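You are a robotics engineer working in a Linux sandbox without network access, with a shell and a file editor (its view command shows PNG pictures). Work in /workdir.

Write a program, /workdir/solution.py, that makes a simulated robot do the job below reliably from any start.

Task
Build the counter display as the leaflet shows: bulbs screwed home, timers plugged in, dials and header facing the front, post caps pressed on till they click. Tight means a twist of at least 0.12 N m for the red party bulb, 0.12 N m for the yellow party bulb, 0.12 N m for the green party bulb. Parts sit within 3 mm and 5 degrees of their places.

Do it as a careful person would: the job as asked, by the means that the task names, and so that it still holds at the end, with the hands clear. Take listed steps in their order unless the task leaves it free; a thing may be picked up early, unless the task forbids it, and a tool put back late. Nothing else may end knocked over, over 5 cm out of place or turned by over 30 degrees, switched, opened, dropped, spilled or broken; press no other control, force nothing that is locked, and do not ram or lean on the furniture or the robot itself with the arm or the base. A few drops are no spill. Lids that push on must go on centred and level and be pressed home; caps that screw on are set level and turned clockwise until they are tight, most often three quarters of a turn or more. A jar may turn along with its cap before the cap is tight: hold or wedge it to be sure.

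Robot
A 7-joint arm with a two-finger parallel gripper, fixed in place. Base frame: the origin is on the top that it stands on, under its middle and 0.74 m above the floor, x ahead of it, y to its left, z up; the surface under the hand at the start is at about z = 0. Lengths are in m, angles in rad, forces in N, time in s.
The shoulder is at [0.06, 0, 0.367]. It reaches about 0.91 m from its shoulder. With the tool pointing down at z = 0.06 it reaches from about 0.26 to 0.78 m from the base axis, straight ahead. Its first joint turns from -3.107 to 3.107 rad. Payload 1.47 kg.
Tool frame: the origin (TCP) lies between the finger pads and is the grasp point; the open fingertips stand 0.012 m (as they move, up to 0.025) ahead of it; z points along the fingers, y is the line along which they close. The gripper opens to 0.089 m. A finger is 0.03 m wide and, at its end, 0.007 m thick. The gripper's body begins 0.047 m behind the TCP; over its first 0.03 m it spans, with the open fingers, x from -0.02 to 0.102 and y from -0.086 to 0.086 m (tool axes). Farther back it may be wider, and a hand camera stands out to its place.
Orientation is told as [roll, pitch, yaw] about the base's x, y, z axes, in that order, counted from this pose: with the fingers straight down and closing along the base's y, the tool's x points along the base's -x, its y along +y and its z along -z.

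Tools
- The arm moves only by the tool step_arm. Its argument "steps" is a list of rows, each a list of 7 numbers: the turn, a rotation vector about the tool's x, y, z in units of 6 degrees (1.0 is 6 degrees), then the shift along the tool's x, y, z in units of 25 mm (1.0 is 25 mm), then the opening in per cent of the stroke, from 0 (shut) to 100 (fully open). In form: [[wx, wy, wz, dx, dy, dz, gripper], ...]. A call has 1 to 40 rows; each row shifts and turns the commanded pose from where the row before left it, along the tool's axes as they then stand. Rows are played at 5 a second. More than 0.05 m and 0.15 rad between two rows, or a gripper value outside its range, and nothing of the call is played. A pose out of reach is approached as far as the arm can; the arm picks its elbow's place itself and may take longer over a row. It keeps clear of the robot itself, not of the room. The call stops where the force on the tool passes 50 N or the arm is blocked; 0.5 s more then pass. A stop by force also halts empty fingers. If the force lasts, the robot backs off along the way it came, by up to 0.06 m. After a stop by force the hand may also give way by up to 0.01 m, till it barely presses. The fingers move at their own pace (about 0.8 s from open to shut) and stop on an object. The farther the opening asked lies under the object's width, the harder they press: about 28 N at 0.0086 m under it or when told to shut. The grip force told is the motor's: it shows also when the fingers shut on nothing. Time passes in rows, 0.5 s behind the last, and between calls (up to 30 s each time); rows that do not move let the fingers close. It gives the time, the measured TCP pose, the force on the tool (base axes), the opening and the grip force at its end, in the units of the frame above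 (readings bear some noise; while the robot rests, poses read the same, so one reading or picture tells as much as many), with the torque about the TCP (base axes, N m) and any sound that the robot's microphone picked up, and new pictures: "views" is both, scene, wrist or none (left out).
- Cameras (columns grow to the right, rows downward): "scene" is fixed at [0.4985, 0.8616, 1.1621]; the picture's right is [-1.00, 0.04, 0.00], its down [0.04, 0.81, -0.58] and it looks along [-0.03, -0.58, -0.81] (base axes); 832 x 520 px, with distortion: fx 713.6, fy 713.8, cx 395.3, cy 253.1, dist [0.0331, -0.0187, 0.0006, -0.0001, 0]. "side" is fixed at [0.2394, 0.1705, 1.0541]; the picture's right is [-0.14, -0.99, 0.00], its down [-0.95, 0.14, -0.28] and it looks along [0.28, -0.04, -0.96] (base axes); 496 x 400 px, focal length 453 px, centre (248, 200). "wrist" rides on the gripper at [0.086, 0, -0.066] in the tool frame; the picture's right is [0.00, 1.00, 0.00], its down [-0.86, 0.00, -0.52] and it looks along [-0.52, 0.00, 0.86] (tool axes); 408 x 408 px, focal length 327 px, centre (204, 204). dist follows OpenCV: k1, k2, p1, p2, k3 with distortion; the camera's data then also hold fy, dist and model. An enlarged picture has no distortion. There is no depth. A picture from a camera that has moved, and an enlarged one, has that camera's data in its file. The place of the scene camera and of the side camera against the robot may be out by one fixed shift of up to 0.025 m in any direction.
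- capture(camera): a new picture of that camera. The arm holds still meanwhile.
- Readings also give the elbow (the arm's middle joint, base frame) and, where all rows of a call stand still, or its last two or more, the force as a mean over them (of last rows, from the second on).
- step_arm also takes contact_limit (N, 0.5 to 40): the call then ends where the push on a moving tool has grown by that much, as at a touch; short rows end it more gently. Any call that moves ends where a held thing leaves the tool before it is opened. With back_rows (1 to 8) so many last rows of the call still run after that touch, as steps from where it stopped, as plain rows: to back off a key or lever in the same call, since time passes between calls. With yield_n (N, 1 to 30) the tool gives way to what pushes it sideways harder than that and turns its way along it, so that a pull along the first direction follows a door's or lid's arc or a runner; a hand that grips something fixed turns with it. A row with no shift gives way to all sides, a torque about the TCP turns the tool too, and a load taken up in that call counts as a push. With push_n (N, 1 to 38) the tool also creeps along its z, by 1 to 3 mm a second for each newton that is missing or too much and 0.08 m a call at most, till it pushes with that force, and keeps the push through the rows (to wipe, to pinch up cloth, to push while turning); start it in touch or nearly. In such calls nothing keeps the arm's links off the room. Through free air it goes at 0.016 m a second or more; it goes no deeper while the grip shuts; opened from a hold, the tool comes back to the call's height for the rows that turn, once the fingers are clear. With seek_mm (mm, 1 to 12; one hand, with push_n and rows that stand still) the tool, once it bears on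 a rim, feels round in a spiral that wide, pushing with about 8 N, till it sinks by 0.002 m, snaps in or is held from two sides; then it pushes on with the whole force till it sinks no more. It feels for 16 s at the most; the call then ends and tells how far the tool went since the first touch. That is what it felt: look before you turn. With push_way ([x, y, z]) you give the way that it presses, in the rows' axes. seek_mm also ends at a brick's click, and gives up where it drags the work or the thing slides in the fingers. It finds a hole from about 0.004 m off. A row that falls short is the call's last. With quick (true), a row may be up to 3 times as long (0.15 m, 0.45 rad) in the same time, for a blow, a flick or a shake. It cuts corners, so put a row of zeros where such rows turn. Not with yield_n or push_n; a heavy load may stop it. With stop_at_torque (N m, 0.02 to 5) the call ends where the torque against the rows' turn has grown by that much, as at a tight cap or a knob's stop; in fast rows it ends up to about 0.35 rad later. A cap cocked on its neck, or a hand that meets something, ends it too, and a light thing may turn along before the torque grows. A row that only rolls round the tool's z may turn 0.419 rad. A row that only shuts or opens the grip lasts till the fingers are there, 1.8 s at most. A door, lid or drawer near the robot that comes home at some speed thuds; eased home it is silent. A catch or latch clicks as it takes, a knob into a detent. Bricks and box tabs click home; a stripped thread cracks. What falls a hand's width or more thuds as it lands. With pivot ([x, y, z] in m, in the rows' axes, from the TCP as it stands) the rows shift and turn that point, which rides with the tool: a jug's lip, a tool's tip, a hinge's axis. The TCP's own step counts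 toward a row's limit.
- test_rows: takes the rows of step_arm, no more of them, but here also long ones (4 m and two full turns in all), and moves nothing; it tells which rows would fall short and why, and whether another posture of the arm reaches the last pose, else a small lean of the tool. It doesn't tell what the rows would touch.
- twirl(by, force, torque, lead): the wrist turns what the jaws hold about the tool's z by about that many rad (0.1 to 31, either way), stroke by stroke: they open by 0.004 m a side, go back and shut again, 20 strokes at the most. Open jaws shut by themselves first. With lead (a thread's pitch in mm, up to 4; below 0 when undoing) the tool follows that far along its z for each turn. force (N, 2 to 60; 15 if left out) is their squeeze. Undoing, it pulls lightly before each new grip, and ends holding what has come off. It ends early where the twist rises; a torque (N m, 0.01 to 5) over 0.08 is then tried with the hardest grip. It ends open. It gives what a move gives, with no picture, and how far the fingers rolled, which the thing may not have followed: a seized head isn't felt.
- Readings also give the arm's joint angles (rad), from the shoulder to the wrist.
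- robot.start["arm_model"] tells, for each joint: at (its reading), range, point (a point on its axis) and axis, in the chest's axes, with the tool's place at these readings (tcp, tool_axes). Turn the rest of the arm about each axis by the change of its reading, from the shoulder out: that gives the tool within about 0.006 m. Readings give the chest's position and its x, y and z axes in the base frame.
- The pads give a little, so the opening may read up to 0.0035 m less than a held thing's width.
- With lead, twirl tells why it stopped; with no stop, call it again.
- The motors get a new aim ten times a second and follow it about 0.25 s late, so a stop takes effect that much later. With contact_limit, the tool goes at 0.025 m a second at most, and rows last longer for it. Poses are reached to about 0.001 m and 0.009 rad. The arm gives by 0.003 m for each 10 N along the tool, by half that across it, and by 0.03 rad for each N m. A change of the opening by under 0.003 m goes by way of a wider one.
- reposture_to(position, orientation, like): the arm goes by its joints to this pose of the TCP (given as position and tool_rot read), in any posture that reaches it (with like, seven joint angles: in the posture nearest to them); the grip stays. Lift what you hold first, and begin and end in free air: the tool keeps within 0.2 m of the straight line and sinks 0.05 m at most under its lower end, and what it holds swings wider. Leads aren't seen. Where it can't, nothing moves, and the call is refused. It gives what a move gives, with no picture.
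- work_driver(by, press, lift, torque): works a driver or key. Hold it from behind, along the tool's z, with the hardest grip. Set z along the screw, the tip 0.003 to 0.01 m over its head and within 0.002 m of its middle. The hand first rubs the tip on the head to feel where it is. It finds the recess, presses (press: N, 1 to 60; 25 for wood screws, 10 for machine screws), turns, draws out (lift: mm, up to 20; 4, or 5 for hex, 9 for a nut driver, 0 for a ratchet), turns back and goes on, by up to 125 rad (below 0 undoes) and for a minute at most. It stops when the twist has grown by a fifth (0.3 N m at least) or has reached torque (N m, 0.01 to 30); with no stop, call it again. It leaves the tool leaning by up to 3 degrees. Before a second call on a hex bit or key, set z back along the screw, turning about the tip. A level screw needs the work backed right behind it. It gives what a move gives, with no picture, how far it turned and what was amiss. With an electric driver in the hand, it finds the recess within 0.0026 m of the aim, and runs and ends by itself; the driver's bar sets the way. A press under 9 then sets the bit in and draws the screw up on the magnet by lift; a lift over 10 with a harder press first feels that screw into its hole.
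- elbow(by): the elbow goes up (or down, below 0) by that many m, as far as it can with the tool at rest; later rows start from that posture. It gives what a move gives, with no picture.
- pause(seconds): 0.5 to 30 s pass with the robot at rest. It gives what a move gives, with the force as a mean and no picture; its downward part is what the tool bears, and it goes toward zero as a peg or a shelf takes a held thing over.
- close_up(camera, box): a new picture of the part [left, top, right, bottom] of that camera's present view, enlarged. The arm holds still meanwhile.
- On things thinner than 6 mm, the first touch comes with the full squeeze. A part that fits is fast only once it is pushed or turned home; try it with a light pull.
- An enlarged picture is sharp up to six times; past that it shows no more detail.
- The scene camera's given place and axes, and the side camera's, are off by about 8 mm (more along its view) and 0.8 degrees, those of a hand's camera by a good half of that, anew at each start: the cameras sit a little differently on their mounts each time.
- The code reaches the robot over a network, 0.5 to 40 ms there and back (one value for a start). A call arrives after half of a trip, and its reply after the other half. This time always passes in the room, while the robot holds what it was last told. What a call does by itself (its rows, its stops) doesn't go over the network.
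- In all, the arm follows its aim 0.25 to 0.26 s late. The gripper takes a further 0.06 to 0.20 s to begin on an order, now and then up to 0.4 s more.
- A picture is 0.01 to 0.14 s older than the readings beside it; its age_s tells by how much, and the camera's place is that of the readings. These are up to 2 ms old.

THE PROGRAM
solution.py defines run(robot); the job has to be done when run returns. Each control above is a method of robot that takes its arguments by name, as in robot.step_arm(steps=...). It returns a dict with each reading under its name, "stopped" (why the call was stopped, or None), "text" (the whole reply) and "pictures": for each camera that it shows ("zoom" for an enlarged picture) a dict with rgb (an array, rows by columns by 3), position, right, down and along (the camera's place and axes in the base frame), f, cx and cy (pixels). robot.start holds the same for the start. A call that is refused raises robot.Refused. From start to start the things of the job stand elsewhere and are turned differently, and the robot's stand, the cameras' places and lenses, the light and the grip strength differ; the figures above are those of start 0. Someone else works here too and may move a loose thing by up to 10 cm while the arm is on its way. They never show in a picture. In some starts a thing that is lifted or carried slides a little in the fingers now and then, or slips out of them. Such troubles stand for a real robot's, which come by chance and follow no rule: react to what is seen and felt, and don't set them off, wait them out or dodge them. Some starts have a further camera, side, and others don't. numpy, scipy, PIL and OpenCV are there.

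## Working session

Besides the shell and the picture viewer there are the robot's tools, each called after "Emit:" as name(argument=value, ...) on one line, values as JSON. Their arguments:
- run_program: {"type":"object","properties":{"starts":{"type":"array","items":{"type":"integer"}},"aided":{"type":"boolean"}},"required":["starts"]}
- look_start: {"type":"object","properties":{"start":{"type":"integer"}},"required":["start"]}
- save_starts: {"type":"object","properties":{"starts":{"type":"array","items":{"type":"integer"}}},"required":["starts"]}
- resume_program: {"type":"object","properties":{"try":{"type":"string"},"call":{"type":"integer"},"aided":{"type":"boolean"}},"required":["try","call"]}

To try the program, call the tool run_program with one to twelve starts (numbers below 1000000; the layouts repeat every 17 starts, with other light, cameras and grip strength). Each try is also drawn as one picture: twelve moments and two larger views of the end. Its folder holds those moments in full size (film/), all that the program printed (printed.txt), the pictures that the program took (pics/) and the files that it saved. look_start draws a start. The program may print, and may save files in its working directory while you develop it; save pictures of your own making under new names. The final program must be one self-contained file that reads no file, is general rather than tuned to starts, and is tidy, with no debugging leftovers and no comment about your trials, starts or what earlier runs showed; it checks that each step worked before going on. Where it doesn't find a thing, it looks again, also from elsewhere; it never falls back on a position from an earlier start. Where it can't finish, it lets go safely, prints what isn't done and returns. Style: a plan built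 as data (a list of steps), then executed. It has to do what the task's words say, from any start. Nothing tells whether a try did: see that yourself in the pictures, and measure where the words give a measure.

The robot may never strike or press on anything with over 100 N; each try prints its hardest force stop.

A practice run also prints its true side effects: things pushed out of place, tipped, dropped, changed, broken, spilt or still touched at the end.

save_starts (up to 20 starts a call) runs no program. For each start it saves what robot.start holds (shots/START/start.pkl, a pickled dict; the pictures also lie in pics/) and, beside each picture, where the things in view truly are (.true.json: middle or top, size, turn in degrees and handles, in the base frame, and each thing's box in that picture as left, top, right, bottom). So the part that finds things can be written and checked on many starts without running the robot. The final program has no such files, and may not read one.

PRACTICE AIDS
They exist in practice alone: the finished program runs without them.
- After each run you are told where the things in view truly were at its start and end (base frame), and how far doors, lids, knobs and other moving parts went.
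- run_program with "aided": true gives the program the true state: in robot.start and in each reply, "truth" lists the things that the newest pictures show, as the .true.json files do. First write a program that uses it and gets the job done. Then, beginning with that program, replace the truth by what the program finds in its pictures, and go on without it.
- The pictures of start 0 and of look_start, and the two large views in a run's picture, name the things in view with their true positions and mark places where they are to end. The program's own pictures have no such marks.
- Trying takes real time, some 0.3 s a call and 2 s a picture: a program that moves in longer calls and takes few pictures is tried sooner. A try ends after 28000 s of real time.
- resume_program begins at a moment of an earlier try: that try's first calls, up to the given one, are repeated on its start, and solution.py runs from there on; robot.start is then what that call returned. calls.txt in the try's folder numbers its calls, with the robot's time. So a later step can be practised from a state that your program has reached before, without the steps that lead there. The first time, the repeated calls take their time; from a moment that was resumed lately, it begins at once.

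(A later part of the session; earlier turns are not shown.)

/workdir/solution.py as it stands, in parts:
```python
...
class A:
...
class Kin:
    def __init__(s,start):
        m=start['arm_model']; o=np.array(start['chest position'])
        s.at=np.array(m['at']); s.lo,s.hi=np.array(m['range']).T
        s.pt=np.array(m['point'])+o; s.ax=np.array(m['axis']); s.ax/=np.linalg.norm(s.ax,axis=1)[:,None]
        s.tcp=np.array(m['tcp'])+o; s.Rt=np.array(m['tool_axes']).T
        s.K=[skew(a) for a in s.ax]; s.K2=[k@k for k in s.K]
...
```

View /tmp/m.png

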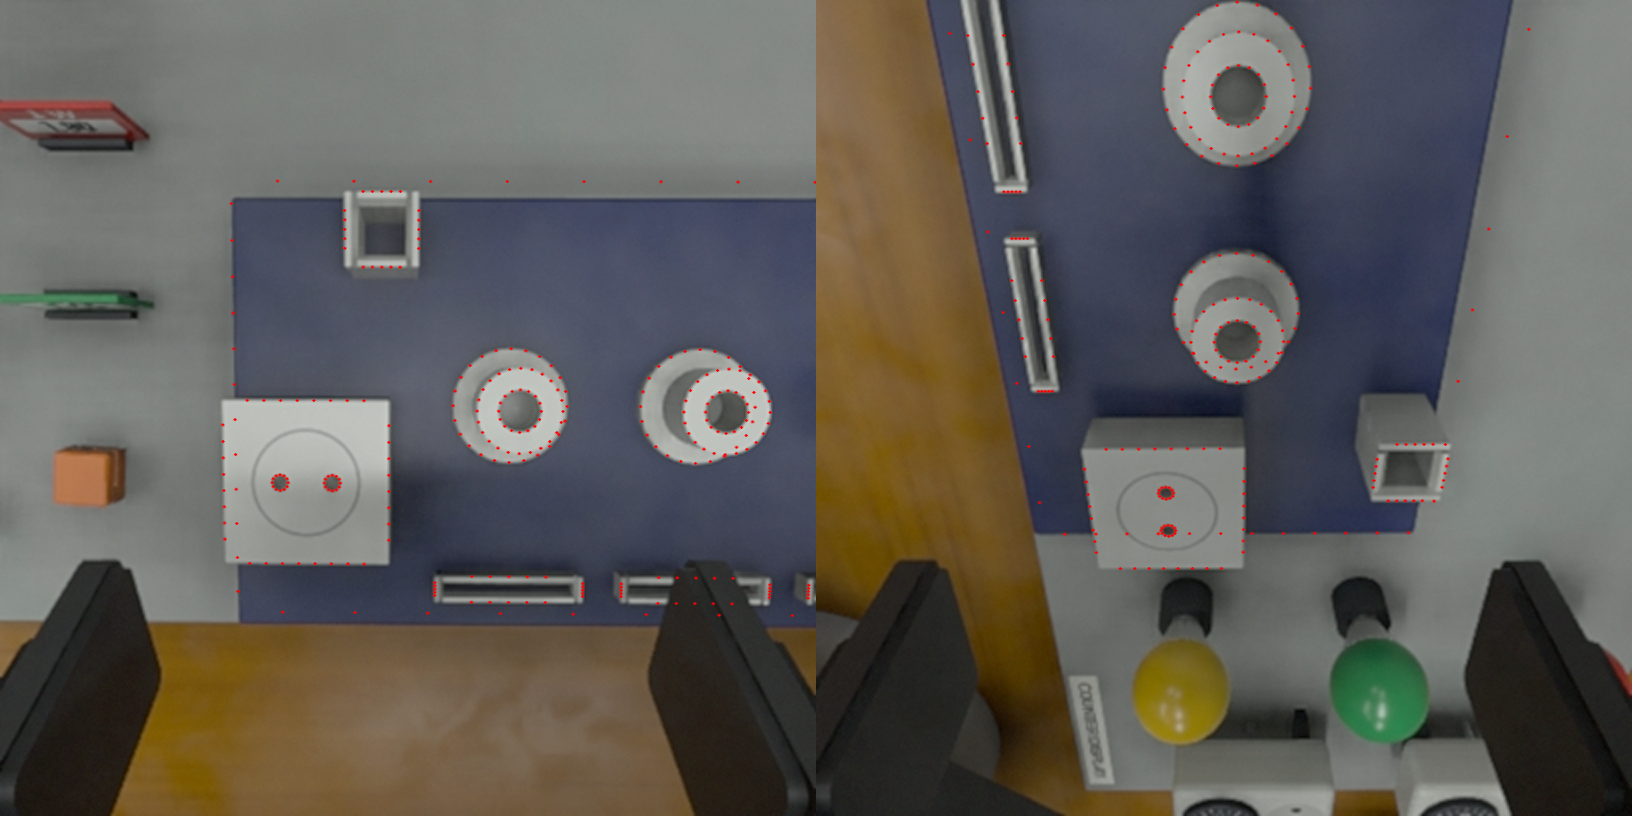

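```bash
mkdir -p /workdir/dev/src; cd /workdir/dev/src; cat > 00_head.py <<'E'
"""Builds the counter display: bulbs, timers, tickets, posts, header and caps.

The kit frame has its origin on the table under the plinth's middle, x to the right as seen from the front,
y to the back and z up.  Poses are 4 x 4 matrices; lengths are in m, angles in rad, forces in N.
"""
import itertools
from dataclasses import dataclass, field

import cv2
import numpy as np
from numpy.linalg import inv, norm
from scipy.ndimage import gaussian_filter1d, map_coordinates
from scipy.spatial.transform import Rotation

DEG = np.pi / 180
X, Y, Z = np.eye(3)


class Trouble(Exception):
    """A step did not work out; it may be tried again."""


class Lost(Trouble):
    """The part has left the fingers."""


# ---------------------------------------------------------------- poses

def pose(shift=(0, 0, 0), turn=(0, 0, 0)):
    T = np.eye(4)
    T[:3, :3] = Rotation.from_rotvec(turn).as_matrix()
    T[:3, 3] = shift
    return T


def spin(axis, angle):
    return pose(turn=np.multiply(axis, angle))


def turn_of(T):
    return Rotation.from_matrix(T[..., :3, :3]).as_rotvec()


def apply(T, points):
    return np.asarray(points) @ T[:3, :3].T + T[:3, 3]


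def unit(v):
    return v / np.maximum(norm(v, axis=-1, keepdims=True), 1e-12)


def raised(T, height):
    return pose(height * Z) @ T


def between(A, B, share):
    T = A @ pose(turn=share * turn_of(inv(A) @ B))
    T[:3, 3] = A[:3, 3] + share * (B[:3, 3] - A[:3, 3])
    return T


def apart(A, B):
    """Distance and angle between two poses."""
    return norm(A[:3, 3] - B[:3, 3]), norm(turn_of(inv(A) @ B))


def tilt_of(T):
    return np.arccos(np.clip(T[2, 2], -1, 1))


def wrap(angle):
    return (angle + np.pi) % (2 * np.pi) - np.pi


DOWN = spin(Y, np.pi)


def hand_pose(at, side, lean=0.0, roll=0.0):
    """Fingers down at a point, the camera towards the azimuth `side`.

    A positive lean turns the hand about its closing line so that the camera rises; roll turns it across that line.
    """
    return pose(at, (side + np.pi) * Z) @ DOWN @ spin(Y, lean) @ spin(X, roll)


E
cat > 10_kin.py <<'E'
# ---------------------------------------------------------------- the robot's body and what it must keep clear of

STROKE = 0.089
CAMERA_IN_TOOL = pose((0.0863, 0, -0.0668)) @ spin(Y, -31.12 * DEG) @ spin(Z, np.pi / 2)


def tip_reach(gap):
    """How far the fingertips stand ahead of the tool's origin at this opening."""
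    return np.sqrt(0.055 ** 2 - (gap / 2 - 0.009) ** 2) - 0.030


def grid(xs, ys, zs, radius):
    return [(*centre, radius) for centre in itertools.product(xs, ys, zs)]


def finger_balls(gap):
    tip, half = tip_reach(gap), gap / 2
    return np.array(
        grid((-0.012, -0.004, 0.004, 0.012), (-half - 0.004, half + 0.004), tip - np.arange(0.004, 0.04, 0.007), 0.004)
        + grid((-0.007, 0.007), (-half - 0.011, half + 0.011), (tip - 0.046,), 0.009)
        + grid((-0.004, 0.004), (-half - 0.024, half + 0.024), (tip - 0.061,), 0.011)
        + grid((0,), (-0.052 - half / 2, 0.052 + half / 2), (-0.066,), 0.013))


PALM_BALLS = np.array(
    grid((0,), (-0.033, -0.011, 0.011, 0.033), (-0.068,), 0.023)
    + grid((0,), (-0.025, 0, 0.025), (-0.095, -0.122), 0.033)
    + grid((-0.040,), (-0.008, 0.008), (-0.085, -0.105), 0.019)
    + [(0.093, 0, -0.079, 0.022), (0.072, 0, -0.102, 0.010), (0.056, 0, -0.114, 0.010),
       (0, 0, -0.160, 0.045), (0, 0, -0.200, 0.047), (0, 0, -0.247, 0.055)])


def hand_balls(gap):
    """The hand as balls (x, y, z, radius) in the tool frame."""
    return np.vstack([finger_balls(gap), PALM_BALLS])


def block(centre, half, rounding=0.0):
    """A box with rounded edges; `half` does not include the rounding."""
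    return pose(centre), np.array(half, float), rounding


def moved(T, blocks):
    return [(T @ B, half, rounding) for B, half, rounding in blocks]


def clearance(centres, radii, blocks):
    """The least gap between balls (..., n, 3) and blocks."""
    least = np.full(centres.shape[:-2], 1.0)
    for B, half, rounding in blocks:
        out = np.abs((centres - B[:3, 3]) @ B[:3, :3]) - half
        gaps = norm(np.maximum(out, 0), axis=-1) + np.minimum(out.max(-1), 0) - rounding - radii
        least = np.minimum(least, gaps.min(-1))
    return least


def carried(poses, balls):
    return np.einsum('nij,kj->nki', poses[:, :3, :3], balls[:, :3]) + poses[:, None, :3, 3]


STAND = [block((0, 0.047, 0.085), (0.14, 0.173, 0.015)), block((-0.11, 0.175, 0.7), (0, 0, 0.6), 0.04),
         block((0.06, 0, 0.23), (0, 0, 0.13), 0.06)]


class Chain:
    """Kinematics of the arm, for many postures at a time."""

    def __init__(self, start):
        model, chest = start['arm_model'], np.array(start['chest position'])
        self.at = np.array(model['at'])
        self.low, self.high = np.array(model['range']).T
        self.points = np.array(model['point']) + chest
        self.axes = unit(np.array(model['axis']))
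        self.tool = np.eye(4)
        self.tool[:3, :3] = Rotation.from_matrix(np.array(model['tool_axes']).T).as_matrix()
        self.tool[:3, 3] = np.array(model['tcp']) + chest
        self.shoulder = self.points[1]

    def forward(self, q):
        """Tool poses, and a point on each joint's axis with its direction."""
        T = np.tile(np.eye(4), (len(q), 1, 1))
        points, axes = np.zeros((2, len(q), 7, 3))
        for i, (point, axis) in enumerate(zip(self.points, self.axes)):
            points[:, i] = T[:, :3, :3] @ point + T[:, :3, 3]
            axes[:, i] = T[:, :3, :3] @ axis
            K, angle = np.cross(np.eye(3), axis), (q[:, i] - self.at[i])[:, None, None]
            T[:, :3, :3] = T[:, :3, :3] @ (np.eye(3) + np.sin(angle) * K + (1 - np.cos(angle)) * (K @ K))
            T[:, :3, 3] = points[:, i] - T[:, :3, :3] @ point
        return T @ self.tool, points, axes

    def strain(self, q):
        """Per joint, how far it has entered the outer fifth of its range (signed; 1 at the end)."""
        share = (2 * q - self.low - self.high) / (self.high - self.low)
        return np.sign(share) * np.maximum(np.abs(share) - 0.8, 0) / 0.2

    def solve(self, goals, q, relax=0):
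        """Postures near q for the goal poses, and which were reached.  `relax` rounds also ease the elbow."""
        q = np.array(q, float)
        for step in range(relax + 15):
            T, points, axes = self.forward(q)
            turn = Rotation.from_matrix(goals[:, :3, :3] @ T[:, :3, :3].transpose(0, 2, 1)).as_rotvec()
            error = np.hstack([goals[:, :3, 3] - T[:, :3, 3], 0.3 * turn])
            reached = norm(error, axis=1) < 1e-4
            if step >= relax and reached.all():
                break
            J = np.concatenate([np.cross(axes, T[:, None, :3, 3] - points), 0.3 * axes], axis=2).transpose(0, 2, 1)
            wish = np.zeros_like(q)
            if step < relax:
                wish = -0.3 * self.strain(q) * (1, 1, 1, 1, 1, 1, 0)
                wish[:, 2] -= 0.1 * q[:, 2]
            rest = error[..., None] - J @ wish[..., None]
            change = wish + (J.transpose(0, 2, 1) @ np.linalg.solve(J @ J.transpose(0, 2, 1) + 1e-4 * np.eye(6), rest))[..., 0]
            q += change / np.maximum(np.abs(change).max(1, keepdims=True) / 0.4, 1)
            q[:, :6] = np.clip(q[:, :6], self.low[:6] + 0.02, self.high[:6] - 0.02)
            if step < relax:
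                q[:, 6] = wrap(q[:, 6])
        return q, reached & (np.abs(q[:, 6]) < self.high[6] - 0.05)

    def postures(self, goals):
        """Three postures for each goal: wrist as usual and turned over either way.  Shapes (n, 3, 7) and (n, 3)."""
        seeds = np.array([(0, 0, 0, 2.0, 0, 1.1, 0), (0, 0, 0, 2.6, 2.6, -0.6, 0), (0, 0, 0, 2.6, -2.6, -0.6, 0)])
        goals = np.repeat(goals, 3, axis=0)
        q = np.tile(seeds, (len(goals) // 3, 1))
        q[:, 0] = np.arctan2(goals[:, 1, 3] - self.shoulder[1], goals[:, 0, 3] - self.shoulder[0])
        across = self.forward(q)[0][:, :3, :3].transpose(0, 2, 1) @ goals[:, :3, 0, None]
        q[:, 6] = np.arctan2(across[:, 1, 0], across[:, 0, 0])
        q, reached = self.solve(goals, q, relax=25)
        return q.reshape(-1, 3, 7), reached.reshape(-1, 3)

    def body(self, q, balls):
        """Centres and radii of the balls that stand for the forearm and for what the tool carries."""
        T, points, axes = self.forward(q)
        forearm = points[:, 5, None] - axes[:, 4, None] * np.arange(0, 0.31, 0.06)[:, None]
        centres = np.concatenate([forearm, points[:, 3, None], carried(T, balls)], axis=1)
        return centres, np.r_[np.full(7, 0.06), balls[:, 3]]

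    def awkwardness(self, q):
        """Grows near the joints' ends, with the elbow swung out and with the arm stretched straight."""
        wrist = self.forward(q)[1][:, 5]
        span = norm(self.points[3] - self.shoulder) + norm(self.points[5] - self.points[3])
        stretch = np.maximum(norm(wrist - self.shoulder, axis=1) - span + 0.03, 0) / 0.03
        return 2 * (self.strain(q) ** 2).sum(1) + 0.1 * q[:, 2] ** 2 + 0.05 * q[:, 4] ** 2 + 2 * stretch ** 2


E
cd /workdir; cat > dev/build.sh <<'E'
#!/bin/bash
# build.sh [experiment.py]: concatenates the sources (and an experiment that overrides run) into solution.py
cd /workdir; cat dev/src/*.py $@ > solution.py; python3 -m pyflakes solution.py 2>/dev/null; python3 -c "import ast;ast.parse(open('solution.py').read())"
E
chmod +x dev/build.sh; dev/build.sh; cat > /tmp/c.py <<'E'
import sys,pickle,time; sys.path.insert(0,'/workdir')
from solution import *
np.set_printoptions(suppress=True,precision=3,linewidth=160)
st=pickle.load(open('/workdir/shots/2/start.pkl','rb'));ch=Chain(st)
P=st['pictures']['wrist'];print(np.c_[P['right'],P['down'],P['along']]);print(DOWN@CAMERA_IN_TOOL)
G=np.array([hand_pose((0.06+d,0,z),s) for d,z,s in[(.14,.08,1.57),(.16,.04,0),(.18,.1,0),(.207,.11,0),(.25,.1,0),(.4,.1,1),(.68,.2,0),(.71,.2,0)]])
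t=time.time();q,ok=ch.postures(G);print(time.time()-t)
for i in range(len(G)):
    c,r=ch.body(q[i],hand_balls(.03))
    for j in range(3): print(i,ok[i,j],q[i,j],ch.awkwardness(q[i])[j].round(2),clearance(c,r,STAND)[j].round(3))
t=time.time();q,ok=ch.postures(np.tile(G,(40,1,1)));print(time.time()-t)
E
python3 /tmp/c.py; python3 -m pyflakes --version
```

```text
[[-0.001  0.857  0.516]
 [ 1.     0.001  0.001]
 [ 0.001  0.516 -0.857]]
[[-0.     0.856  0.517 -0.086]
 [ 1.     0.     0.     0.   ]
 [-0.     0.517 -0.856  0.067]
 [ 0.     0.     0.     1.   ]]
0.13564348220825195
0 False [-0.003 -2.005 -0.001  3.139 -0.     1.818 -1.571] 3.57 -0.033
0 True [-0.44   0.114  0.654  2.903  2.703 -0.163  2.216] 0.85 0.008
0 True [ 0.441  0.114 -0.654  2.903 -2.703 -0.163  0.929] 0.85 0.008
1 False [ 0.     0.249  0.002  3.139  0.002 -0.334  0.   ] 1.76 -0.005
1 True [ 0.346  0.308 -0.037  2.848  2.46   0.018 -2.15 ] 0.31 0.028
1 True [-0.345  0.308  0.038  2.848 -2.461  0.018  2.152] 0.31 0.028
2 False [ 0.001 -0.429  0.     3.139  0.     0.302  0.001] 1.76 0.015
2 True [-0.599  0.129  0.711  2.757  2.851 -0.298 -2.756] 1.87 0.061
2 True [ 0.6    0.129 -0.711  2.757 -2.851 -0.298  2.757] 1.88 0.061
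3 False [ 0.001 -0.327  0.     3.139 -0.     0.3    0.001] 1.76 0.014
3 True [-0.62   0.163  0.725  2.667  2.838 -0.368 -2.759] 1.83 0.088
3 True [ 0.621  0.163 -0.725  2.667 -2.839 -0.368  2.76 ] 1.83 0.088
4 True [ 0.    -0.1    0.     3.02  -0.     0.222  0.001] 0.64 0.047
4 True [-0.535  0.309  0.68   2.534  2.643 -0.411 -2.557] 0.68 0.131
4 True [ 0.536  0.309 -0.679  2.534 -2.643 -0.41   2.558] 0.68 0.131
5 True [ 0.     0.259  0.     2.505 -0.     0.377 -0.999] 0.0 0.177
5 True [-0.412  0.678  0.586  1.938  2.57  -0.697  2.666] 0.72 0.182
5 True [ 0.412  0.678 -0.586  1.938 -2.57  -0.696  1.618] 0.45 0.182
6 True [ 0.     0.879  0.     1.105 -0.     1.157  0.   ] 0.0 0.181
6 False [-0.055  1.458  1.025  0.2    2.105 -1.625 -2.968] 5.22 0.178
6 False [ 0.055  1.459 -1.032  0.2   -2.098 -1.626  2.968] 5.23 0.178
7 True [ 0.     1.079  0.     0.75  -0.     1.313  0.   ] 0.9 0.18
7 False [-0.058  1.464  0.995  0.2    2.128 -1.618 -2.959] 5.11 0.178
7 False [ 0.058  1.465 -1.004  0.2   -2.119 -1.619  2.959] 5.12 0.178
0.7593059539794922
python3.13: No module named pyflakes
```

```bash
cd /workdir/dev/src; cat > 20_arm.py <<'E'
# ---------------------------------------------------------------- moving the arm

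NO_LOAD = np.zeros((0, 4))


class Arm:
    """Drives the robot and keeps its latest readings."""

    def __init__(self, robot):
        self.robot = robot
        self.chain = Chain(robot.start)
        self.opening = STROKE
        self.load = NO_LOAD
        self.sounds = []
        self.note(robot.start)

    def note(self, reply):
        self.tool = pose(reply['position'], Rotation.from_euler('xyz', reply['tool_rot']).as_rotvec()) @ DOWN
        self.q = np.array(reply['joint angles'])
        self.gap = reply['finger_gap']
        self.force = np.array(reply.get('mean force', reply['force']))
        self.torque = np.array(reply['ft_torque'])
        self.stopped = reply['stopped']
        self.text = reply['text']
        return reply

    def balls(self):
        return np.vstack([hand_balls(max(self.gap, self.opening)), self.load])

    def rows(self, goals, pace=0.04, turn=0.13):
        """Rows that lead from the present pose through the goals, with at most `pace` and `turn` a row."""
        rows, here = [], self.tool
        for goal in goals:
            distance, angle = apart(here, goal)
            count, start = max(1, int(np.ceil(max(distance / pace, angle / turn)))), here
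            for i in range(count):
                there = between(start, goal, (i + 1) / count)
                step, here = inv(here) @ there, there
                rows.append([*(turn_of(step) / (6 * DEG)).tolist(), *(step[:3, 3] / 0.025).tolist(), self.per_cent()])
        return rows

    def per_cent(self):
        return float(np.clip(100 * self.opening / STROKE, 0, 100))

    def still(self, count=1):
        return [[0, 0, 0, 0, 0, 0, self.per_cent()]] * count

    def play(self, rows, **options):
        """Plays rows; True if they ran to their end."""
        for first in range(0, len(rows), 40):
            self.note(self.robot.step_arm(steps=rows[first:first + 40], **options))
            if self.stopped:
                return False
        return True

    def move(self, *goals, pace=0.04, turn=0.13, **options):
        return self.play(self.rows(goals, pace, turn), **options)

    def can_move(self, *goals):
        return 'would fall short' not in self.robot.test_rows(steps=self.rows(goals, 0.1, 0.5))

    def set_opening(self, opening):
        self.opening = opening
        self.play(self.still())

    def picture(self, box=None):
        """A picture of the hand camera.  Its place also gives the tool's pose, more exactly than the readings do."""
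        if box is None:
            picture = self.robot.capture(camera='wrist')['pictures']['wrist']
        else:
            picture = self.robot.close_up(camera='wrist', box=box)['pictures']['zoom']
        self.tool = camera_pose(picture) @ inv(CAMERA_IN_TOOL)
        return picture

    def reposture(self, q):
        goal = self.chain.forward(q[None])[0][0]
        orientation = Rotation.from_matrix((goal @ DOWN)[:3, :3]).as_euler('xyz')
        try:
            self.note(self.robot.reposture_to(position=goal[:3, 3].tolist(), orientation=orientation.tolist(),
                                              like=q.tolist()))
        except self.robot.Refused as refusal:
            raise Trouble(f'the arm cannot go there: {refusal}') from None


def camera_pose(picture):
    axes = np.array([picture['right'], picture['down'], picture['along']]).T
    return pose(picture['position'], Rotation.from_matrix(axes).as_rotvec())


E
cat > /workdir/dev/e1.py <<'E'
def run(robot):
    np.set_printoptions(suppress=True,precision=2,linewidth=160)
    a=Arm(robot)
    rel=[]
    def err(G,tag):
        Tr=a.tool.copy(); a.picture()
        rel.append(np.r_[(inv(Tr)@a.tool)[:3,3],turn_of(inv(Tr)@a.tool)])
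        print(tag,1000*(a.tool[:3,3]-G[:3,3]),1000*turn_of(a.tool@inv(G)))
    a.move(raised(a.tool,0.33-a.tool[2,3]))
    for at,side,j in(((0.33,0.15,0.2),0.3,0),((0.22,0.08,0.2),1.9,1)):
        G=hand_pose(at,side)
        q,ok=a.chain.postures(raised(G,0.1)[None]); a.reposture(q[0,j]); print(q[0,j],a.q)
        a.picture(); a.move(G); err(G,'arrive')
        for i in range(3): a.move(G); err(G,' corr')
        for i in range(3):
            G=raised(G,-0.01); a.play(a.rows([raised(a.tool,-0.01)],0.004),contact_limit=5); err(G,' down')
        for d in(0.0003,0.0003,0.0003,-0.0003,-0.0003,-0.0003):
            G=pose((d,0,0))@G; a.move(pose((d,0,0))@a.tool); err(G,' side')
        print(a.q)
        a.move(raised(G,0.13))
    print(1000*np.mean(rel,0),1000*np.std(rel,0))
E
cd /workdir; dev/build.sh dev/e1.py
```

```text
(no output)
```

Emit:
run_program(starts=[4], aided=true)

```text
start 4: the program ran to its end; ended at 33 s after 59 calls; force stops 0; side effects: none; picture: runs/006_start4/film.png
truly, at the start (base frame, m): grooved post middle [0.286, 0.445, 0.098], turned -90.0 degrees; grooved post middle [0.386, 0.445, 0.098], turned -90.0 degrees; header board middle [0.346, 0.515, 0.074], turned 0.0 degrees; red price ticket middle [0.371, 0.365, 0.027], turned -90.0 degrees; yellow price ticket middle [0.441, 0.365, 0.027], turned -90.0 degrees; green price ticket middle [0.301, 0.365, 0.027], turned -90.0 degrees; post cap middle [0.218, 0.443, 0.018], turned 75.0 degrees; post cap middle [0.22, 0.342, 0.018], turned -111.0 degrees; red party bulb middle [0.416, -0.125, 0.048], turned -90.0 degrees; yellow party bulb middle [0.236, -0.125, 0.048], turned -90.0 degrees; green party bulb middle [0.326, -0.125, 0.048], turned -90.0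 degrees; dial timer middle [0.271, -0.24, 0.04], turned -90.0 degrees; dial timer middle [0.39, -0.213, 0.036], turned 171.0 degrees; display leaflet middle [0.597, 0.118, 0.133], turned -90.0 degrees; display plinth middle [0.256, 0.12, 0.04], turned -90.0 degrees; display kit board middle [0.326, 0.12, 0.019], turned -90.0 degrees
truly, at the end (base frame, m): grooved post middle [0.286, 0.445, 0.098], turned -90.0 degrees; grooved post middle [0.386, 0.445, 0.098], turned -90.0 degrees; header board middle [0.346, 0.515, 0.074], turned 0.0 degrees; red price ticket middle [0.371, 0.365, 0.027], turned -90.0 degrees; yellow price ticket middle [0.441, 0.365, 0.027], turned -90.0 degrees; green price ticket middle [0.301, 0.365, 0.027], turned -90.0 degrees; post cap middle [0.218, 0.443, 0.018], turned 75.0 degrees; post cap middle [0.22, 0.342, 0.018], turned -111.0 degrees; red party bulb middle [0.416, -0.125, 0.048], turned -90.0 degrees; yellow party bulb middle [0.236, -0.125, 0.048], turned -90.0 degrees; green party bulb middle [0.326, -0.125, 0.048], turned -90.0 degrees; dial timer middle [0.271, -0.24, 0.04], turned -90.0 degrees; dial timer middle [0.39, -0.213, 0.036], turned 171.0 degrees; display plinth middle [0.256, 0.12, 0.04], turned -90.0 degrees; display kit board middle [0.326, 0.12, 0.019], turned -90.0 degrees; display leaflet middle [0.597, 0.118, 0.133], turned -90.0 degrees
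[ 0.51 -0.54  0.    2.61 -0.    1.06  0.21] [ 0.48 -0.54  0.03  2.62  0.02  1.06  0.2 ]
arrive [-0.8   1.28  0.29] [-0.44 -0.2   1.09]
 corr [ 0.13 -0.48 -0.8 ] [ 0.45 -1.06  0.08]
 corr [-0.14 -0.52  0.88] [ 0.33 -1.35  0.5 ]
 corr [ 0.95 -0.1  -0.62] [ 0.49 -1.3   0.31]
 down [ 0.62 -0.16  0.31] [-3.16  5.17  0.57]
 down [ 0.68 -0.16 -0.73] [-3.58  5.77  0.2 ]
 down [-0.33 -0.78  0.49] [-3.66  5.97  0.36]
 side [-0.36 -0.65  0.79] [-3.07  4.93  0.45]
 side [-0.77 -0.64  0.7 ] [-3.12  5.04  0.36]
 side [-0.09 -0.16  0.83] [-3.3   5.4   0.45]
 side [ 0.21 -0.15  0.92] [-3.21  5.27  0.41]
 side [ 0.52 -0.15  0.91] [-3.2   5.19  0.42]
 side [ 0.9  -0.13 -0.48] [-3.04  5.39  0.32]
[ 0.46 -0.23  0.04  2.8   0.02  0.57  0.2 ]
[ 1.38 -0.61 -0.59  2.58  2.78 -1.11  2.29] [ 1.35 -0.6  -0.57  2.58  2.79 -1.11  2.27]
arrive [0.12 1.46 0.98] [-0.22  1.46 -2.2 ]
 corr [-0.02 -0.84 -0.08] [0.77 0.56 6.34]
 corr [ 0.82 -0.46  0.98] [ 1.36  0.26 -3.18]
 corr [ 0.08  0.39 -1.13] [ 0.19  0.6  -2.2 ]
 down [-0.8   0.13 -1.38] [ 0.85  0.54 -2.06]
 down [-0.01 -1.03 -1.65] [ 0.17  1.4  -2.66]
 down [-0.41 -0.79 -1.55] [ 0.42  0.62 -2.04]
 side [-0.52 -0.76 -1.3 ] [ 1.04  0.43 -2.34]
 side [-0.93 -0.76 -1.3 ] [ 1.02  0.52 -2.38]
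 side [-0.03 -0.3  -1.46] [ 0.63  0.33 -2.59]
 side [ 0.18 -0.28 -1.37] [ 0.8   0.29 -2.44]
 side [ 0.48 -0.28 -1.37] [ 0.8   0.29 -2.44]
 side [-0.92  0.12 -1.58] [ 0.79  0.6  -2.24]
[ 1.45 -0.26 -0.83  2.76  2.8  -0.59  2.17]
[-0.1   0.34 -0.14  1.18  0.12 -0.1 ] [0.33 0.25 0.13 1.17 0.81 0.48]
```

```bash
cd /workdir; cat > dev/e1.py <<'E'
import pickle
def run(robot):
    np.set_printoptions(suppress=True,precision=2,linewidth=160)
    a=Arm(robot);log=[]
    a.move(raised(a.tool,0.33-a.tool[2,3]))
    G=hand_pose((0.42,0.15,0.2),0.3)
    q,ok=a.chain.postures(G[None]); a.reposture(q[0,0]); a.picture()
    C=G.copy()
    def step(tag,*ds):
        nonlocal C
        rows=[]
        for d in ds:
            rows.append([0,0,0,*(G[:3,:3].T@d/0.025).tolist(),100]); C=pose(d)@C
        a.play(rows); a.picture()
        log.append((tag,1000*(C[:3,3]-G[:3,3]),1000*(a.tool[:3,3]-C[:3,3]),1000*turn_of(a.tool@inv(G)),a.q*1000-q[0,0]*1000))
    e=Y*0.0004
    for i in range(10): step('+y',e)
    for i in range(8): step('-y',-e)
    for i in range(8): step('+x',X*0.0004)
    for i in range(4): step('updown',Z*0.01,0*Z,-Z*0.01)
    for i in range(4): step('updown+',Z*0.01+X*.0003,0*Z,-Z*0.01)
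    for i in range(4): step('ret-y',Y*0.01,0*Z,-Y*0.01)
    for i in range(2): step('ret+y',-Y*0.01,0*Z,Y*0.01)
    for i in range(8): step('-z',-Z*0.0004)
    for l in log: print(l[0],l[1].round(1),l[2],l[3].round(1),l[4].round(0).astype(int))
E
dev/build.sh dev/e1.py
```

```text
(no output)
```

Emit:
run_program(starts=[4], aided=true)

```text
start 4: the program ran to its end; ended at 44 s after 99 calls; force stops 0; side effects: none; picture: runs/007_start4/film.png
truly, at the start (base frame, m): grooved post middle [0.286, 0.445, 0.098], turned -90.0 degrees; grooved post middle [0.386, 0.445, 0.098], turned -90.0 degrees; header board middle [0.346, 0.515, 0.074], turned 0.0 degrees; red price ticket middle [0.371, 0.365, 0.027], turned -90.0 degrees; yellow price ticket middle [0.441, 0.365, 0.027], turned -90.0 degrees; green price ticket middle [0.301, 0.365, 0.027], turned -90.0 degrees; post cap middle [0.218, 0.443, 0.018], turned 75.0 degrees; post cap middle [0.22, 0.342, 0.018], turned -111.0 degrees; red party bulb middle [0.416, -0.125, 0.048], turned -90.0 degrees; yellow party bulb middle [0.236, -0.125, 0.048], turned -90.0 degrees; green party bulb middle [0.326, -0.125, 0.048], turned -90.0 degrees; dial timer middle [0.271, -0.24, 0.04], turned -90.0 degrees; dial timer middle [0.39, -0.213, 0.036], turned 171.0 degrees; display leaflet middle [0.597, 0.118, 0.133], turned -90.0 degrees; display plinth middle [0.256, 0.12, 0.04], turned -90.0 degrees; display kit board middle [0.326, 0.12, 0.019], turned -90.0 degrees
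truly, at the end (base frame, m): grooved post middle [0.286, 0.445, 0.098], turned -90.0 degrees; grooved post middle [0.386, 0.445, 0.098], turned -90.0 degrees; header board middle [0.346, 0.515, 0.074], turned 0.0 degrees; red price ticket middle [0.371, 0.365, 0.027], turned -90.0 degrees; yellow price ticket middle [0.441, 0.365, 0.027], turned -90.0 degrees; green price ticket middle [0.301, 0.365, 0.027], turned -90.0 degrees; post cap middle [0.218, 0.443, 0.018], turned 75.0 degrees; post cap middle [0.22, 0.342, 0.018], turned -111.0 degrees; red party bulb middle [0.416, -0.125, 0.048], turned -90.0 degrees; yellow party bulb middle [0.236, -0.125, 0.048], turned -90.0 degrees; green party bulb middle [0.326, -0.125, 0.048], turned -90.0 degrees; dial timer middle [0.271, -0.24, 0.04], turned -90.0 degrees; dial timer middle [0.39, -0.213, 0.036], turned 171.0 degrees; display leaflet middle [0.597, 0.118, 0.133], turned -90.0 degrees; display kit board middle [0.326, 0.12, 0.019], turned -90.0 degrees; display plinth middle [0.256, 0.12, 0.04], turned -90.0 degrees

+x [1.6 0.8 0. ] [-0.12 -1.04  0.18] [ 2.   4.  -0.3] [ 164    8 -166   -7   -9    3    6]
+x [2.  0.8 0. ] [ 0.48 -0.38  0.1 ] [ 1.7  4.2 -0.1] [ 164   11 -166  -10   -9    3    6]
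+x [2.4 0.8 0. ] [ 0.08 -0.38  0.09] [ 1.8  4.1 -0.1] [ 164   11 -166  -10   -9    3    6]
+x [2.8 0.8 0. ] [-0.32 -0.38  0.09] [ 1.8  4.  -0.1] [ 164   11 -166  -10   -9    3    6]
+x [3.2 0.8 0. ] [ 0.21  0.1  -0.23] [1.6 3.7 0. ] [ 164   13 -166  -14   -7    3    4]
updown [3.2 0.8 0. ] [ 0.32  0.09 -0.65] [1.6 3.5 0.1] [ 162   15 -162  -14   -7    1    4]
updown [3.2 0.8 0. ] [ 0.18 -1.02 -0.69] [1.4 4.2 0.2] [ 158   13 -162  -14   -7    3    3]
updown [3.2 0.8 0. ] [ 0.45 -1.01 -1.26] [1.5 4.5 0.1] [ 157   17 -161  -14   -7    0    3]
updown [3.2 0.8 0. ] [ 1.06 -0.66 -1.15] [0.9 4.6 0.2] [ 155   18 -157  -16   -7    1    1]
updown+ [3.5 0.8 0. ] [ 1.04 -1.53 -1.54] [1.1 4.7 0.1] [ 151   18 -157  -16   -5    0   -1]
updown+ [3.8 0.8 0. ] [ 0.07 -0.57 -0.06] [1.4 4.6 0.7] [ 150   15 -154  -16   -7    5    3]
updown+ [4.1 0.8 0. ] [ 0.07 -0.8   0.02] [1.6 4.3 0.1] [ 148   15 -152  -16   -7    5    1]
updown+ [4.4 0.8 0. ] [ 0.36 -0.3   0.13] [1.5 4.4 0. ] [ 146   17 -150  -19   -5    5    1]
ret-y [4.4 0.8 0. ] [0.81 0.55 0.25] [ 2.1  3.7 -0.1] [ 146   18 -147  -21   -5    5    3]
ret-y [4.4 0.8 0. ] [ 0.59  0.2  -0.05] [ 2.1  3.7 -0.7] [ 143   18 -145  -19   -5    3    3]
ret-y [4.4 0.8 0. ] [1.   0.38 0.05] [ 2.1  3.6 -0.6] [ 141   18 -143  -21   -5    3    3]
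ret-y [4.4 0.8 0. ] [ 0.39 -0.09  0.25] [ 2.3  3.7 -0.7] [ 139   17 -141  -17   -5    5    1]
ret+y [4.4 0.8 0. ] [ 0.37 -0.13  0.12] [ 0.8  4.2 -0.2] [ 137   17 -140  -19   -7    5    3]
ret+y [4.4 0.8 0. ] [-0.43 -0.52  0.12] [ 1.2  4.2 -0.1] [ 136   15 -138  -16   -7    5    3]
-z [ 4.4  0.8 -0.4] [-0.52 -0.69  0.5 ] [ 1.7  4.2 -0. ] [ 134   15 -138  -16   -5    3    1]
-z [ 4.4  0.8 -0.8] [ 0.37 -0.29 -0.29] [ 1.6  4.3 -0.1] [ 134   20 -138  -19   -5    1    1]
-z [ 4.4  0.8 -1.2] [ 0.28 -0.28  0.2 ] [ 1.7  4.1 -0.1] [ 134   20 -138  -17   -5    1    1]
-z [ 4.4  0.8 -1.6] [ 0.37 -0.28  0.5 ] [ 1.7  4.2 -0.1] [ 134   20 -138  -17   -5    1    1]
-z [ 4.4  0.8 -2. ] [ 0.47 -0.27 -0.3 ] [ 1.7  4.1 -0.3] [ 134   24 -138  -17   -3   -2    1]
-z [ 4.4  0.8 -2.4] [ 0.59 -0.26  0.18] [ 1.8  3.9 -0.3] [ 134   22 -138  -17   -3   -2    1]
-z [ 4.4  0.8 -2.8] [ 0.59 -0.26  0.58] [ 1.8  3.9 -0.3] [ 134   22 -138  -17   -3   -2    1]
-z [ 4.4  0.8 -3.2] [ 0.37 -0.01  0.12] [1.6 4.4 0.2] [ 134   25 -138  -16   -3   -6    1]
```

```bash
cd /workdir; head -22 runs/007_start4/printed.txt
```

```text
+y [0.  0.4 0. ] [ 0.4  -0.8   0.48] [ 1.5  3.8 -0.1] [ 165    3 -166   -3  -10    3    8]
+y [0.  0.8 0. ] [ 0.29 -1.2   0.39] [ 1.5  4.  -0. ] [ 165    3 -166   -3  -10    3    8]
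+y [0.  1.2 0. ] [ 0.5  -0.03  0.49] [1.3 3.9 0.1] [ 167    4 -164   -5  -10    3   10]
+y [0.  1.6 0. ] [ 0.49 -0.49  0.49] [ 1.4  3.9 -0.2] [ 167    4 -164   -5  -10    3   10]
+y [0. 2. 0.] [ 0.49 -0.89  0.49] [ 1.4  3.9 -0.2] [ 167    4 -164   -5  -10    3   10]
+y [0.  2.4 0. ] [ 0.49 -1.29  0.49] [ 1.4  3.9 -0.2] [ 167    4 -164   -5  -10    3   10]
+y [0.  2.8 0. ] [ 0.99 -0.19  0.28] [ 1.5  3.9 -0.1] [ 169    8 -162   -9   -9    5   13]
+y [0.  3.2 0. ] [-0.07 -0.54  0.15] [1.6 3.5 0.5] [ 169    4 -162   -5  -10    3   13]
+y [0.  3.6 0. ] [-0.3  -0.32 -0.02] [1.4 3.8 0.2] [ 169    6 -161   -5   -9    3   17]
+y [0. 4. 0.] [ 0.5  -0.21  0.18] [1.5 3.8 0.1] [ 169    8 -161   -9   -9    3   15]
-y [0.  3.6 0. ] [0.4  0.2  0.17] [ 1.6  3.8 -0. ] [ 169    8 -161   -9   -9    3   15]
-y [0.  3.2 0. ] [0.4  0.59 0.17] [1.6 3.8 0.1] [ 169    8 -161   -9   -9    3   15]
-y [0.  2.8 0. ] [ 0.27 -0.75 -0.  ] [ 2.   4.2 -0.3] [ 167    6 -162   -5   -9    3   13]
-y [0.  2.4 0. ] [ 0.69 -0.87  0.08] [ 1.9  4.  -0.1] [ 167    6 -164   -7   -9    3   11]
-y [0. 2. 0.] [ 0.38 -0.55  0.88] [ 1.8  4.  -0.4] [ 167    4 -164   -7  -10    7   11]
-y [0.  1.6 0. ] [ 0.49 -0.15  0.87] [ 1.8  3.8 -0.4] [ 167    4 -164   -7  -10    7   11]
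-y [0.  1.2 0. ] [ 0.3  -1.16  1.07] [ 1.7  3.8 -0.3] [ 165    1 -164   -3  -10    5   10]
-y [0.  0.8 0. ] [ 0.3  -0.69  1.17] [ 1.7  3.7 -0. ] [ 165    1 -164   -3  -10    5   10]
+x [0.4 0.8 0. ] [-0.1  -0.69  1.17] [ 1.7  3.7 -0. ] [ 165    1 -164   -3  -10    5   10]
+x [0.8 0.8 0. ] [ 0.4  -0.18 -0.13] [1.9 3.8 0.1] [ 165    6 -164   -7   -9    3    8]
+x [1.2 0.8 0. ] [ 0.38 -1.21  0.27] [ 2.1  3.9 -0.7] [ 164    8 -166   -7   -9    3    6]
+x [1.6 0.8 0. ] [-0.12 -1.04  0.18] [ 2.   4.  -0.3] [ 164    8 -166   -7   -9    3    6]
```

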